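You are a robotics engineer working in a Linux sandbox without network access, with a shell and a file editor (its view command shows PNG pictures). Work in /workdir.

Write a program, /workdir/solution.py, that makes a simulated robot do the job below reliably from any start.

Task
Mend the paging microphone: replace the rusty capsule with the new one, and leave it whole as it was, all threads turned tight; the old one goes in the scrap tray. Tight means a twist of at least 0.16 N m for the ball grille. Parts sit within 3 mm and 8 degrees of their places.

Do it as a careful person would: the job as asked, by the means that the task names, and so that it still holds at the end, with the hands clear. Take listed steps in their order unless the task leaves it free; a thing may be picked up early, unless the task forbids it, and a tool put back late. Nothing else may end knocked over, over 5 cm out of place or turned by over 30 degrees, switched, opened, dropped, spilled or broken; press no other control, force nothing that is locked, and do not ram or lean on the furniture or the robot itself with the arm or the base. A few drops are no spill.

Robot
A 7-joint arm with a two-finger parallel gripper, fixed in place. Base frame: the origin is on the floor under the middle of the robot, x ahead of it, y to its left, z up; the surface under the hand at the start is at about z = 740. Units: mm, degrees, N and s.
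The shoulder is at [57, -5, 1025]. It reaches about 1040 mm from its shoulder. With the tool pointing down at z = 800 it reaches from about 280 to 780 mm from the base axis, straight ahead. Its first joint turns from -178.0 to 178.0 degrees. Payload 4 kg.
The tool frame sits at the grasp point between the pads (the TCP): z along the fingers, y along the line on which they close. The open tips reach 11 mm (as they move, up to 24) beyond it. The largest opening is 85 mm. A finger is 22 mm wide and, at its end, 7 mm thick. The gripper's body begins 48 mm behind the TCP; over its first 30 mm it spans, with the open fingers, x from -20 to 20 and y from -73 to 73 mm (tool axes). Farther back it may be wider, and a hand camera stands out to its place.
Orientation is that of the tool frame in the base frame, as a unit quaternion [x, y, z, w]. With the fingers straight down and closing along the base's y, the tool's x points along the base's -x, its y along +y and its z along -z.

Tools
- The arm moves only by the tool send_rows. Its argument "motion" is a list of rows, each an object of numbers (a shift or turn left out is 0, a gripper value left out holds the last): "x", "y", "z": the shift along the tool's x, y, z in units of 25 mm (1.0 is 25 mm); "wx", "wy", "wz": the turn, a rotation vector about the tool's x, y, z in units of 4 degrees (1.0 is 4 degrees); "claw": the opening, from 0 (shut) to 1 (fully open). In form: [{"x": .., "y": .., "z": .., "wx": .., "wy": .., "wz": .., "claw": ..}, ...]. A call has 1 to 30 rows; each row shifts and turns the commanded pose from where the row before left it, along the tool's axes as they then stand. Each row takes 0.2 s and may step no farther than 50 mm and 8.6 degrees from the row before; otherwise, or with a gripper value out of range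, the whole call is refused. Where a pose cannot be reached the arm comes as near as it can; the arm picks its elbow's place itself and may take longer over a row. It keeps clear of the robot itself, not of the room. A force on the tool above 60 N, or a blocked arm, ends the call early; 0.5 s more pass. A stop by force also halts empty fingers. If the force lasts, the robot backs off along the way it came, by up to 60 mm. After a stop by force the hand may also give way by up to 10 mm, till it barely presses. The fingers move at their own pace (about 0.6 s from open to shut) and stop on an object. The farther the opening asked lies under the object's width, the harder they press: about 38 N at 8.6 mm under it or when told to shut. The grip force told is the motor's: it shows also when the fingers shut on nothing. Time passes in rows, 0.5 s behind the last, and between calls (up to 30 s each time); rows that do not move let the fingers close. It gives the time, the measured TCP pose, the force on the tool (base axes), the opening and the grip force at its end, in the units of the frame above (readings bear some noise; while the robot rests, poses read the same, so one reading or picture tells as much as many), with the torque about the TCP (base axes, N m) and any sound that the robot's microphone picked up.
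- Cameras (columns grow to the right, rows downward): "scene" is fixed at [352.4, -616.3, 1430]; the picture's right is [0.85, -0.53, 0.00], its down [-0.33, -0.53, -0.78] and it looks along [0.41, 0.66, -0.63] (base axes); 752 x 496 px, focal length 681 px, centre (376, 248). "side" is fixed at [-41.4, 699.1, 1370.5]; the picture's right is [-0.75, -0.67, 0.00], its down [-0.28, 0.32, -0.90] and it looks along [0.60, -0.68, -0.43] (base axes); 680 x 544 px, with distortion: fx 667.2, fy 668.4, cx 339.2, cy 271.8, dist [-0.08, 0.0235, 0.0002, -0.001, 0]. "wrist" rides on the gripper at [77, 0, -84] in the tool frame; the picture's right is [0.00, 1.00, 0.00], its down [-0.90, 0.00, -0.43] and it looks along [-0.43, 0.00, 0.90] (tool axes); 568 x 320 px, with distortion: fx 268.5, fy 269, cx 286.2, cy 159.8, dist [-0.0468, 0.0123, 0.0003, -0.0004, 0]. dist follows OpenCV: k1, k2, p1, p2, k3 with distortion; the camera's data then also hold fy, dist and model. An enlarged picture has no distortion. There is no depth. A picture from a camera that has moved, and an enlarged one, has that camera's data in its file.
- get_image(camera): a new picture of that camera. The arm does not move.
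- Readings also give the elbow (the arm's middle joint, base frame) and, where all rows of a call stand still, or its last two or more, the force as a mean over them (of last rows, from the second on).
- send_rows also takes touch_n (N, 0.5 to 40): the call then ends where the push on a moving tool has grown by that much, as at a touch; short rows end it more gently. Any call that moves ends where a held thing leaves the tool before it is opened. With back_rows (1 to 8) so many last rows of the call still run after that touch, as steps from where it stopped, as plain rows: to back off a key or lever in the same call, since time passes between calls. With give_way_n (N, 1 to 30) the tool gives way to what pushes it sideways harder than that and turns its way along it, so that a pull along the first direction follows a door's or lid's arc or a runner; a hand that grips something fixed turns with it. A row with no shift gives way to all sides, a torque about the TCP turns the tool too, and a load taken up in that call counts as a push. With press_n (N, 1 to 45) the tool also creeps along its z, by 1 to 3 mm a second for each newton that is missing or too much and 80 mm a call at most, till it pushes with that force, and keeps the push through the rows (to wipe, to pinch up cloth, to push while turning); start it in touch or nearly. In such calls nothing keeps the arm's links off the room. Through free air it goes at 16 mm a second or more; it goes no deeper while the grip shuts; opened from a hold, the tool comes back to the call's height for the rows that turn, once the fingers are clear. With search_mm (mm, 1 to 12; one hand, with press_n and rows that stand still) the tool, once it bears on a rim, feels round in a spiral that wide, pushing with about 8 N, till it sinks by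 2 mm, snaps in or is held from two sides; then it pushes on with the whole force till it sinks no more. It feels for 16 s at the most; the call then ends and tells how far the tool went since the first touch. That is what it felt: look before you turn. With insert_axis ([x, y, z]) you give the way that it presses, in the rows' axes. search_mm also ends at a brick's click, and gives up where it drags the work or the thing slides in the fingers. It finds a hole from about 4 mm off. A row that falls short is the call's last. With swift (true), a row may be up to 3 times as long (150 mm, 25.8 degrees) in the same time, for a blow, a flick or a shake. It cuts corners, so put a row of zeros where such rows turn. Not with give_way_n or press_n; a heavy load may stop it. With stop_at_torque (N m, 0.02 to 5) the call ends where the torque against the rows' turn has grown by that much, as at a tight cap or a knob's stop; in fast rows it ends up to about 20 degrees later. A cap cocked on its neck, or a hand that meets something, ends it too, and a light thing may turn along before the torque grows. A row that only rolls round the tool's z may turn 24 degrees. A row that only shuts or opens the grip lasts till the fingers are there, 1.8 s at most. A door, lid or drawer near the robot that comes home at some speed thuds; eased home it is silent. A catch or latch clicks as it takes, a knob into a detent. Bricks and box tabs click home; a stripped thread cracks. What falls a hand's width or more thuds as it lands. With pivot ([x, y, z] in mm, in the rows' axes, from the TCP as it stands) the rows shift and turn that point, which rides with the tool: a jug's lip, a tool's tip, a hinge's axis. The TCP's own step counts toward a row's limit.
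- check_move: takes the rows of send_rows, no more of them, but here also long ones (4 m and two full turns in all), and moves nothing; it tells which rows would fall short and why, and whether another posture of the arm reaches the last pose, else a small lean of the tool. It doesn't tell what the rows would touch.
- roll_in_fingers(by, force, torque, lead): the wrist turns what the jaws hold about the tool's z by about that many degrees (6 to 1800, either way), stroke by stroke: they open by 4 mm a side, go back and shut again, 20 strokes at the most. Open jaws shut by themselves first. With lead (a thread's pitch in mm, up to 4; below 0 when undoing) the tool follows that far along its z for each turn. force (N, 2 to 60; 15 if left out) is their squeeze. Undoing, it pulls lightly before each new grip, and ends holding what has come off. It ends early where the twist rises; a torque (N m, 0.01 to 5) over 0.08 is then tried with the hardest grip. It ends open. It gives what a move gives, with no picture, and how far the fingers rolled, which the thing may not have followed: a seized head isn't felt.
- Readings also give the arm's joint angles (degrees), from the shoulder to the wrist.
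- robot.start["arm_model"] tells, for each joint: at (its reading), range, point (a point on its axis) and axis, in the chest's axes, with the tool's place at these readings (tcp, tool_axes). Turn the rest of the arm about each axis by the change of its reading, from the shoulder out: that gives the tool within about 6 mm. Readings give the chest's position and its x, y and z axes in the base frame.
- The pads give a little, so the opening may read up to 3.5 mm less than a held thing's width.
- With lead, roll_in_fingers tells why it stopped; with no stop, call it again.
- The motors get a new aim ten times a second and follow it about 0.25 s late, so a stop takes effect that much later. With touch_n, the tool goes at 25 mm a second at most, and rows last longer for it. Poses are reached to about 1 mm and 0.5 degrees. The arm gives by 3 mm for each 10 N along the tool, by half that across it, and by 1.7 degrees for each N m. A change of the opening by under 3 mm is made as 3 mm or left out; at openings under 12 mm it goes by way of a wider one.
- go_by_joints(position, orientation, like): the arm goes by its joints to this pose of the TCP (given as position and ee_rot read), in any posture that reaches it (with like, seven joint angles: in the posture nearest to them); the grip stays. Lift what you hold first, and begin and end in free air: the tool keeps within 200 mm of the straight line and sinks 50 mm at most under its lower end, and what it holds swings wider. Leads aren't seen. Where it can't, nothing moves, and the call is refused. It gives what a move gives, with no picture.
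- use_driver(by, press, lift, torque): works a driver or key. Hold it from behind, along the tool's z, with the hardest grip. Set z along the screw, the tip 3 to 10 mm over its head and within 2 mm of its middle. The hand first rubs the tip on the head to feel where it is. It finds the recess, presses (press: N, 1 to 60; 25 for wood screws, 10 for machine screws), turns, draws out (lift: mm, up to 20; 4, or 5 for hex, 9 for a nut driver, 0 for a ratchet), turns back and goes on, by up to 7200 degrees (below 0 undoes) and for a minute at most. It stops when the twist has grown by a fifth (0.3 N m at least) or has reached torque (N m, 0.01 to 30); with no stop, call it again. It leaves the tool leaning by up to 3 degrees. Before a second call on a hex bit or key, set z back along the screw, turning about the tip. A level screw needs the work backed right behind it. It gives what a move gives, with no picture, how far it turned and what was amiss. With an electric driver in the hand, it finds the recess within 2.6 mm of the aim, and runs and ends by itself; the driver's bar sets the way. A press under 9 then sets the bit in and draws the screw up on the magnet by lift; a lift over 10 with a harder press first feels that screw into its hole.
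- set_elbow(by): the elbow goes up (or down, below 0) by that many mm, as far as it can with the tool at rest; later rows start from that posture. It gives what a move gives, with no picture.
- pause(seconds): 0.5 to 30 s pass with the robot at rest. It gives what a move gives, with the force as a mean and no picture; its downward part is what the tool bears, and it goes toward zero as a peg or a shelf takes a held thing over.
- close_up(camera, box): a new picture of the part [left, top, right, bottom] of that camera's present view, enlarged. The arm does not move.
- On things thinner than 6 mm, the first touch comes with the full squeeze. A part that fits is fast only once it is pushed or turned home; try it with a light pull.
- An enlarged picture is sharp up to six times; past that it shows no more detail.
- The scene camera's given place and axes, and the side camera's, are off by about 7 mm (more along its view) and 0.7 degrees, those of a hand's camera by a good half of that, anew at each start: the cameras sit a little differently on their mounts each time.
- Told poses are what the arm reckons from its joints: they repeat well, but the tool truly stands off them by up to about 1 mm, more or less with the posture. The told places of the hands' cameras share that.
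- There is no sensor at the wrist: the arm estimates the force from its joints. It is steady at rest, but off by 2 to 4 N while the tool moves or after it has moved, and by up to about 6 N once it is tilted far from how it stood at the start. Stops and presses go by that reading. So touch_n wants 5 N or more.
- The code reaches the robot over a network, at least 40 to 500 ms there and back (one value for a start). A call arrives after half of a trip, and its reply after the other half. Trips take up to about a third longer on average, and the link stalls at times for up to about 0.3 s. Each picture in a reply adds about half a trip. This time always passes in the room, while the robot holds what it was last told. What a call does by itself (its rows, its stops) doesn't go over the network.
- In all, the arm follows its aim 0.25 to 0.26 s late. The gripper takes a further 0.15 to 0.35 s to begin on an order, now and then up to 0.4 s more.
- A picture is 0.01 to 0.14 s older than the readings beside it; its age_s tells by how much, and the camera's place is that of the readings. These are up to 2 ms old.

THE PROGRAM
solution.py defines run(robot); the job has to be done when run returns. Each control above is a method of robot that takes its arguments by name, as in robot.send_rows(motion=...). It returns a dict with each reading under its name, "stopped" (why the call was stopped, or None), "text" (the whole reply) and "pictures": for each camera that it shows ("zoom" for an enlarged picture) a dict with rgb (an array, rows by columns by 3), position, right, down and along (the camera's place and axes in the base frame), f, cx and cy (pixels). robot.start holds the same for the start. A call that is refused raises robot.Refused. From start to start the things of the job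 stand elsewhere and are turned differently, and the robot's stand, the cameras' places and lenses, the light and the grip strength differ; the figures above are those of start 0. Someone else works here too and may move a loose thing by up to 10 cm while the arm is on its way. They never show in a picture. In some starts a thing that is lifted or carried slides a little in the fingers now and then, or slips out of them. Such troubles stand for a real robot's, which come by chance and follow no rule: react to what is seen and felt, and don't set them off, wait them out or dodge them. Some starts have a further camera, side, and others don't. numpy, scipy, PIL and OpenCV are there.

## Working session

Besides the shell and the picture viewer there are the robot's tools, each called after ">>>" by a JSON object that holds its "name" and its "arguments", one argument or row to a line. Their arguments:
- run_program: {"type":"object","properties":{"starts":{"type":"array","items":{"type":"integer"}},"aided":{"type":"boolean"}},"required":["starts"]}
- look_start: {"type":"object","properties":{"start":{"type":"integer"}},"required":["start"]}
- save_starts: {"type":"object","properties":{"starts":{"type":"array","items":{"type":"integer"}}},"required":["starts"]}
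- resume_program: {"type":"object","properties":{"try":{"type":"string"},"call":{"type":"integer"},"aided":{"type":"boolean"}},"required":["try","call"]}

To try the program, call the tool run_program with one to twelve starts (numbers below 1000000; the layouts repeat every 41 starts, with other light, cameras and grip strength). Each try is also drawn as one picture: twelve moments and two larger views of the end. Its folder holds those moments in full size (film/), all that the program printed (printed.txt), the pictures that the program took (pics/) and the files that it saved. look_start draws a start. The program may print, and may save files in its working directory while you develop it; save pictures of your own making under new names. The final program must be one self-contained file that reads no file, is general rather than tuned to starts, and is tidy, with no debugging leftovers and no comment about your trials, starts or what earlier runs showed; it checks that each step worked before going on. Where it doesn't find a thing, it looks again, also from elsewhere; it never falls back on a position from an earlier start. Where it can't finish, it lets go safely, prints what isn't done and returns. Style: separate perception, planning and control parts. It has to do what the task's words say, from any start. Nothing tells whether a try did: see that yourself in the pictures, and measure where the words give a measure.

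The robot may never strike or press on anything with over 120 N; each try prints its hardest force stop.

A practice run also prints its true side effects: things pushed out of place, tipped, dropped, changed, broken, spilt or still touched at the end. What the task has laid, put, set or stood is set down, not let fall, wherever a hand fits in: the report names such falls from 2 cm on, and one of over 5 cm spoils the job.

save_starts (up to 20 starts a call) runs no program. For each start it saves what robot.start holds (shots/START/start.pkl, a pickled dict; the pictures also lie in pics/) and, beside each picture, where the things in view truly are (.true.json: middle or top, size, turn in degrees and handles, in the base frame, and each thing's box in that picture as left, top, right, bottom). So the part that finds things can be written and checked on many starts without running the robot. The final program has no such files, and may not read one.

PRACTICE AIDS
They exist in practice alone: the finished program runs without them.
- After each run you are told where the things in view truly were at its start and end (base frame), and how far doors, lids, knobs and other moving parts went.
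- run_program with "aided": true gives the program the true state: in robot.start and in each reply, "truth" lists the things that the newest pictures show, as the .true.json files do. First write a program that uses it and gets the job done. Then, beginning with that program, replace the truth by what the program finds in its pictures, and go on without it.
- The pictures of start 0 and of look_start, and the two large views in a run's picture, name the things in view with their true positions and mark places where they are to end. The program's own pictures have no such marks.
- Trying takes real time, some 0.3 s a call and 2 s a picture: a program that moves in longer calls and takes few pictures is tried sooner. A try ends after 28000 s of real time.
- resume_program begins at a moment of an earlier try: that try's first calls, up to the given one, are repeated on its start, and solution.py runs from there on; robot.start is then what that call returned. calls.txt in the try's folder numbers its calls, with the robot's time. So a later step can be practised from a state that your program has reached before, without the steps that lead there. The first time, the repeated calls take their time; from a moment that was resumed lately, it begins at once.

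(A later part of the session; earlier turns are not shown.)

View /workdir/dev/m.png

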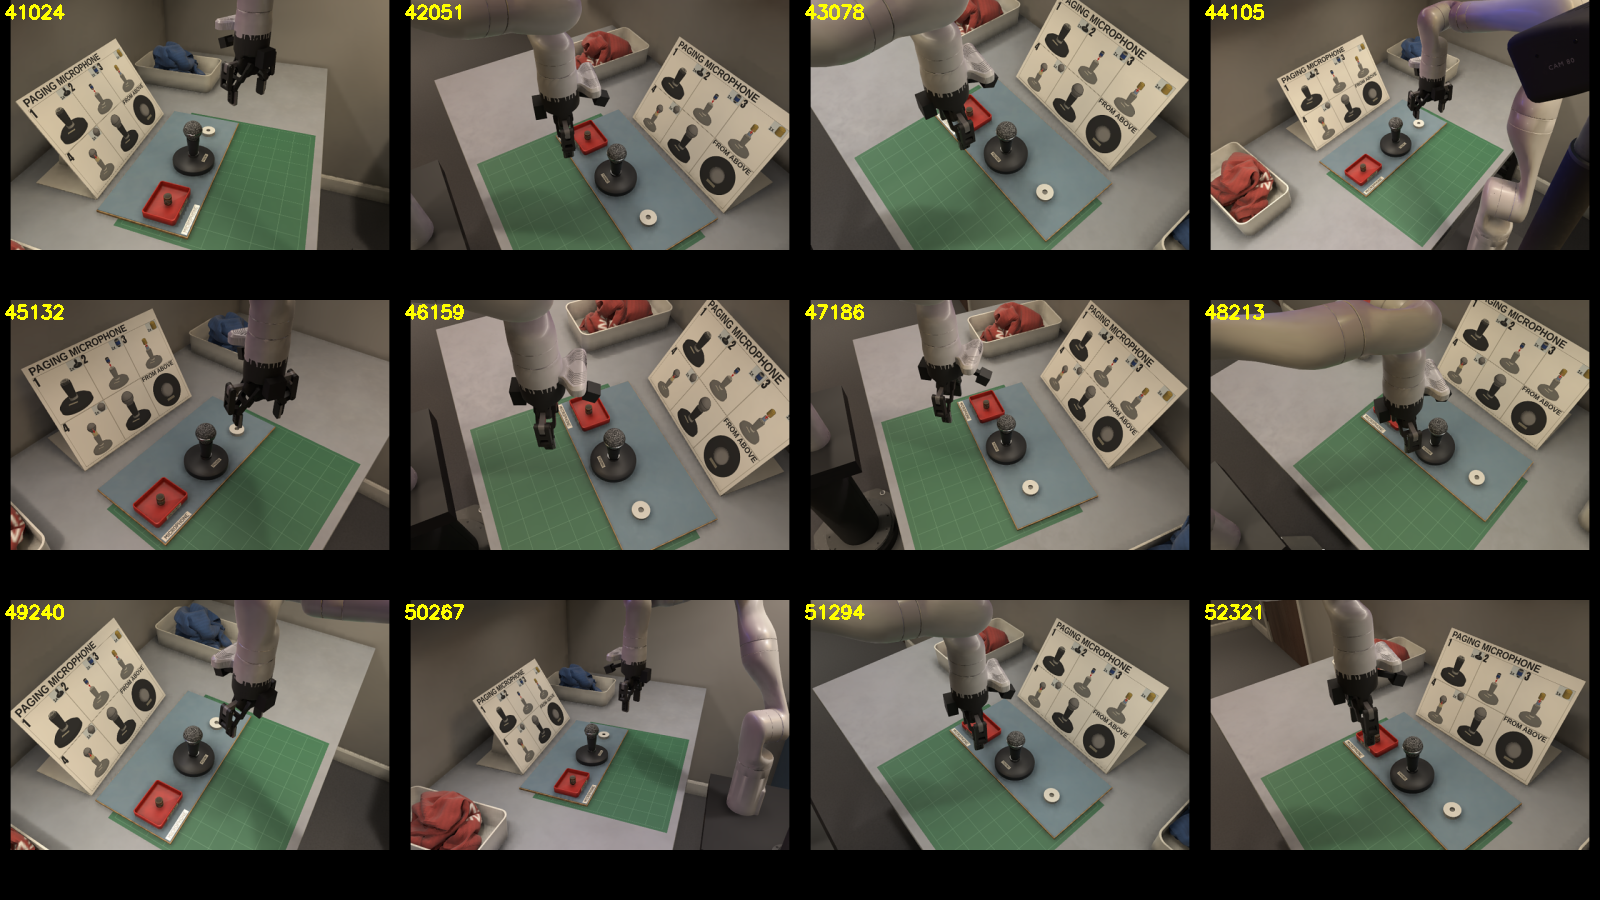

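```bash
cd /workdir; md5sum solution.py runs/046_start52321/solution.py; python3 -m py_compile solution.py && echo compiles; grep -ciE "truth|pickle|open\(|start [0-9]|trial|debug" solution.py
```

```text
8594778aa42ec5e47e77f3ef718546fd  solution.py
8594778aa42ec5e47e77f3ef718546fd  runs/046_start52321/solution.py
compiles
0
```

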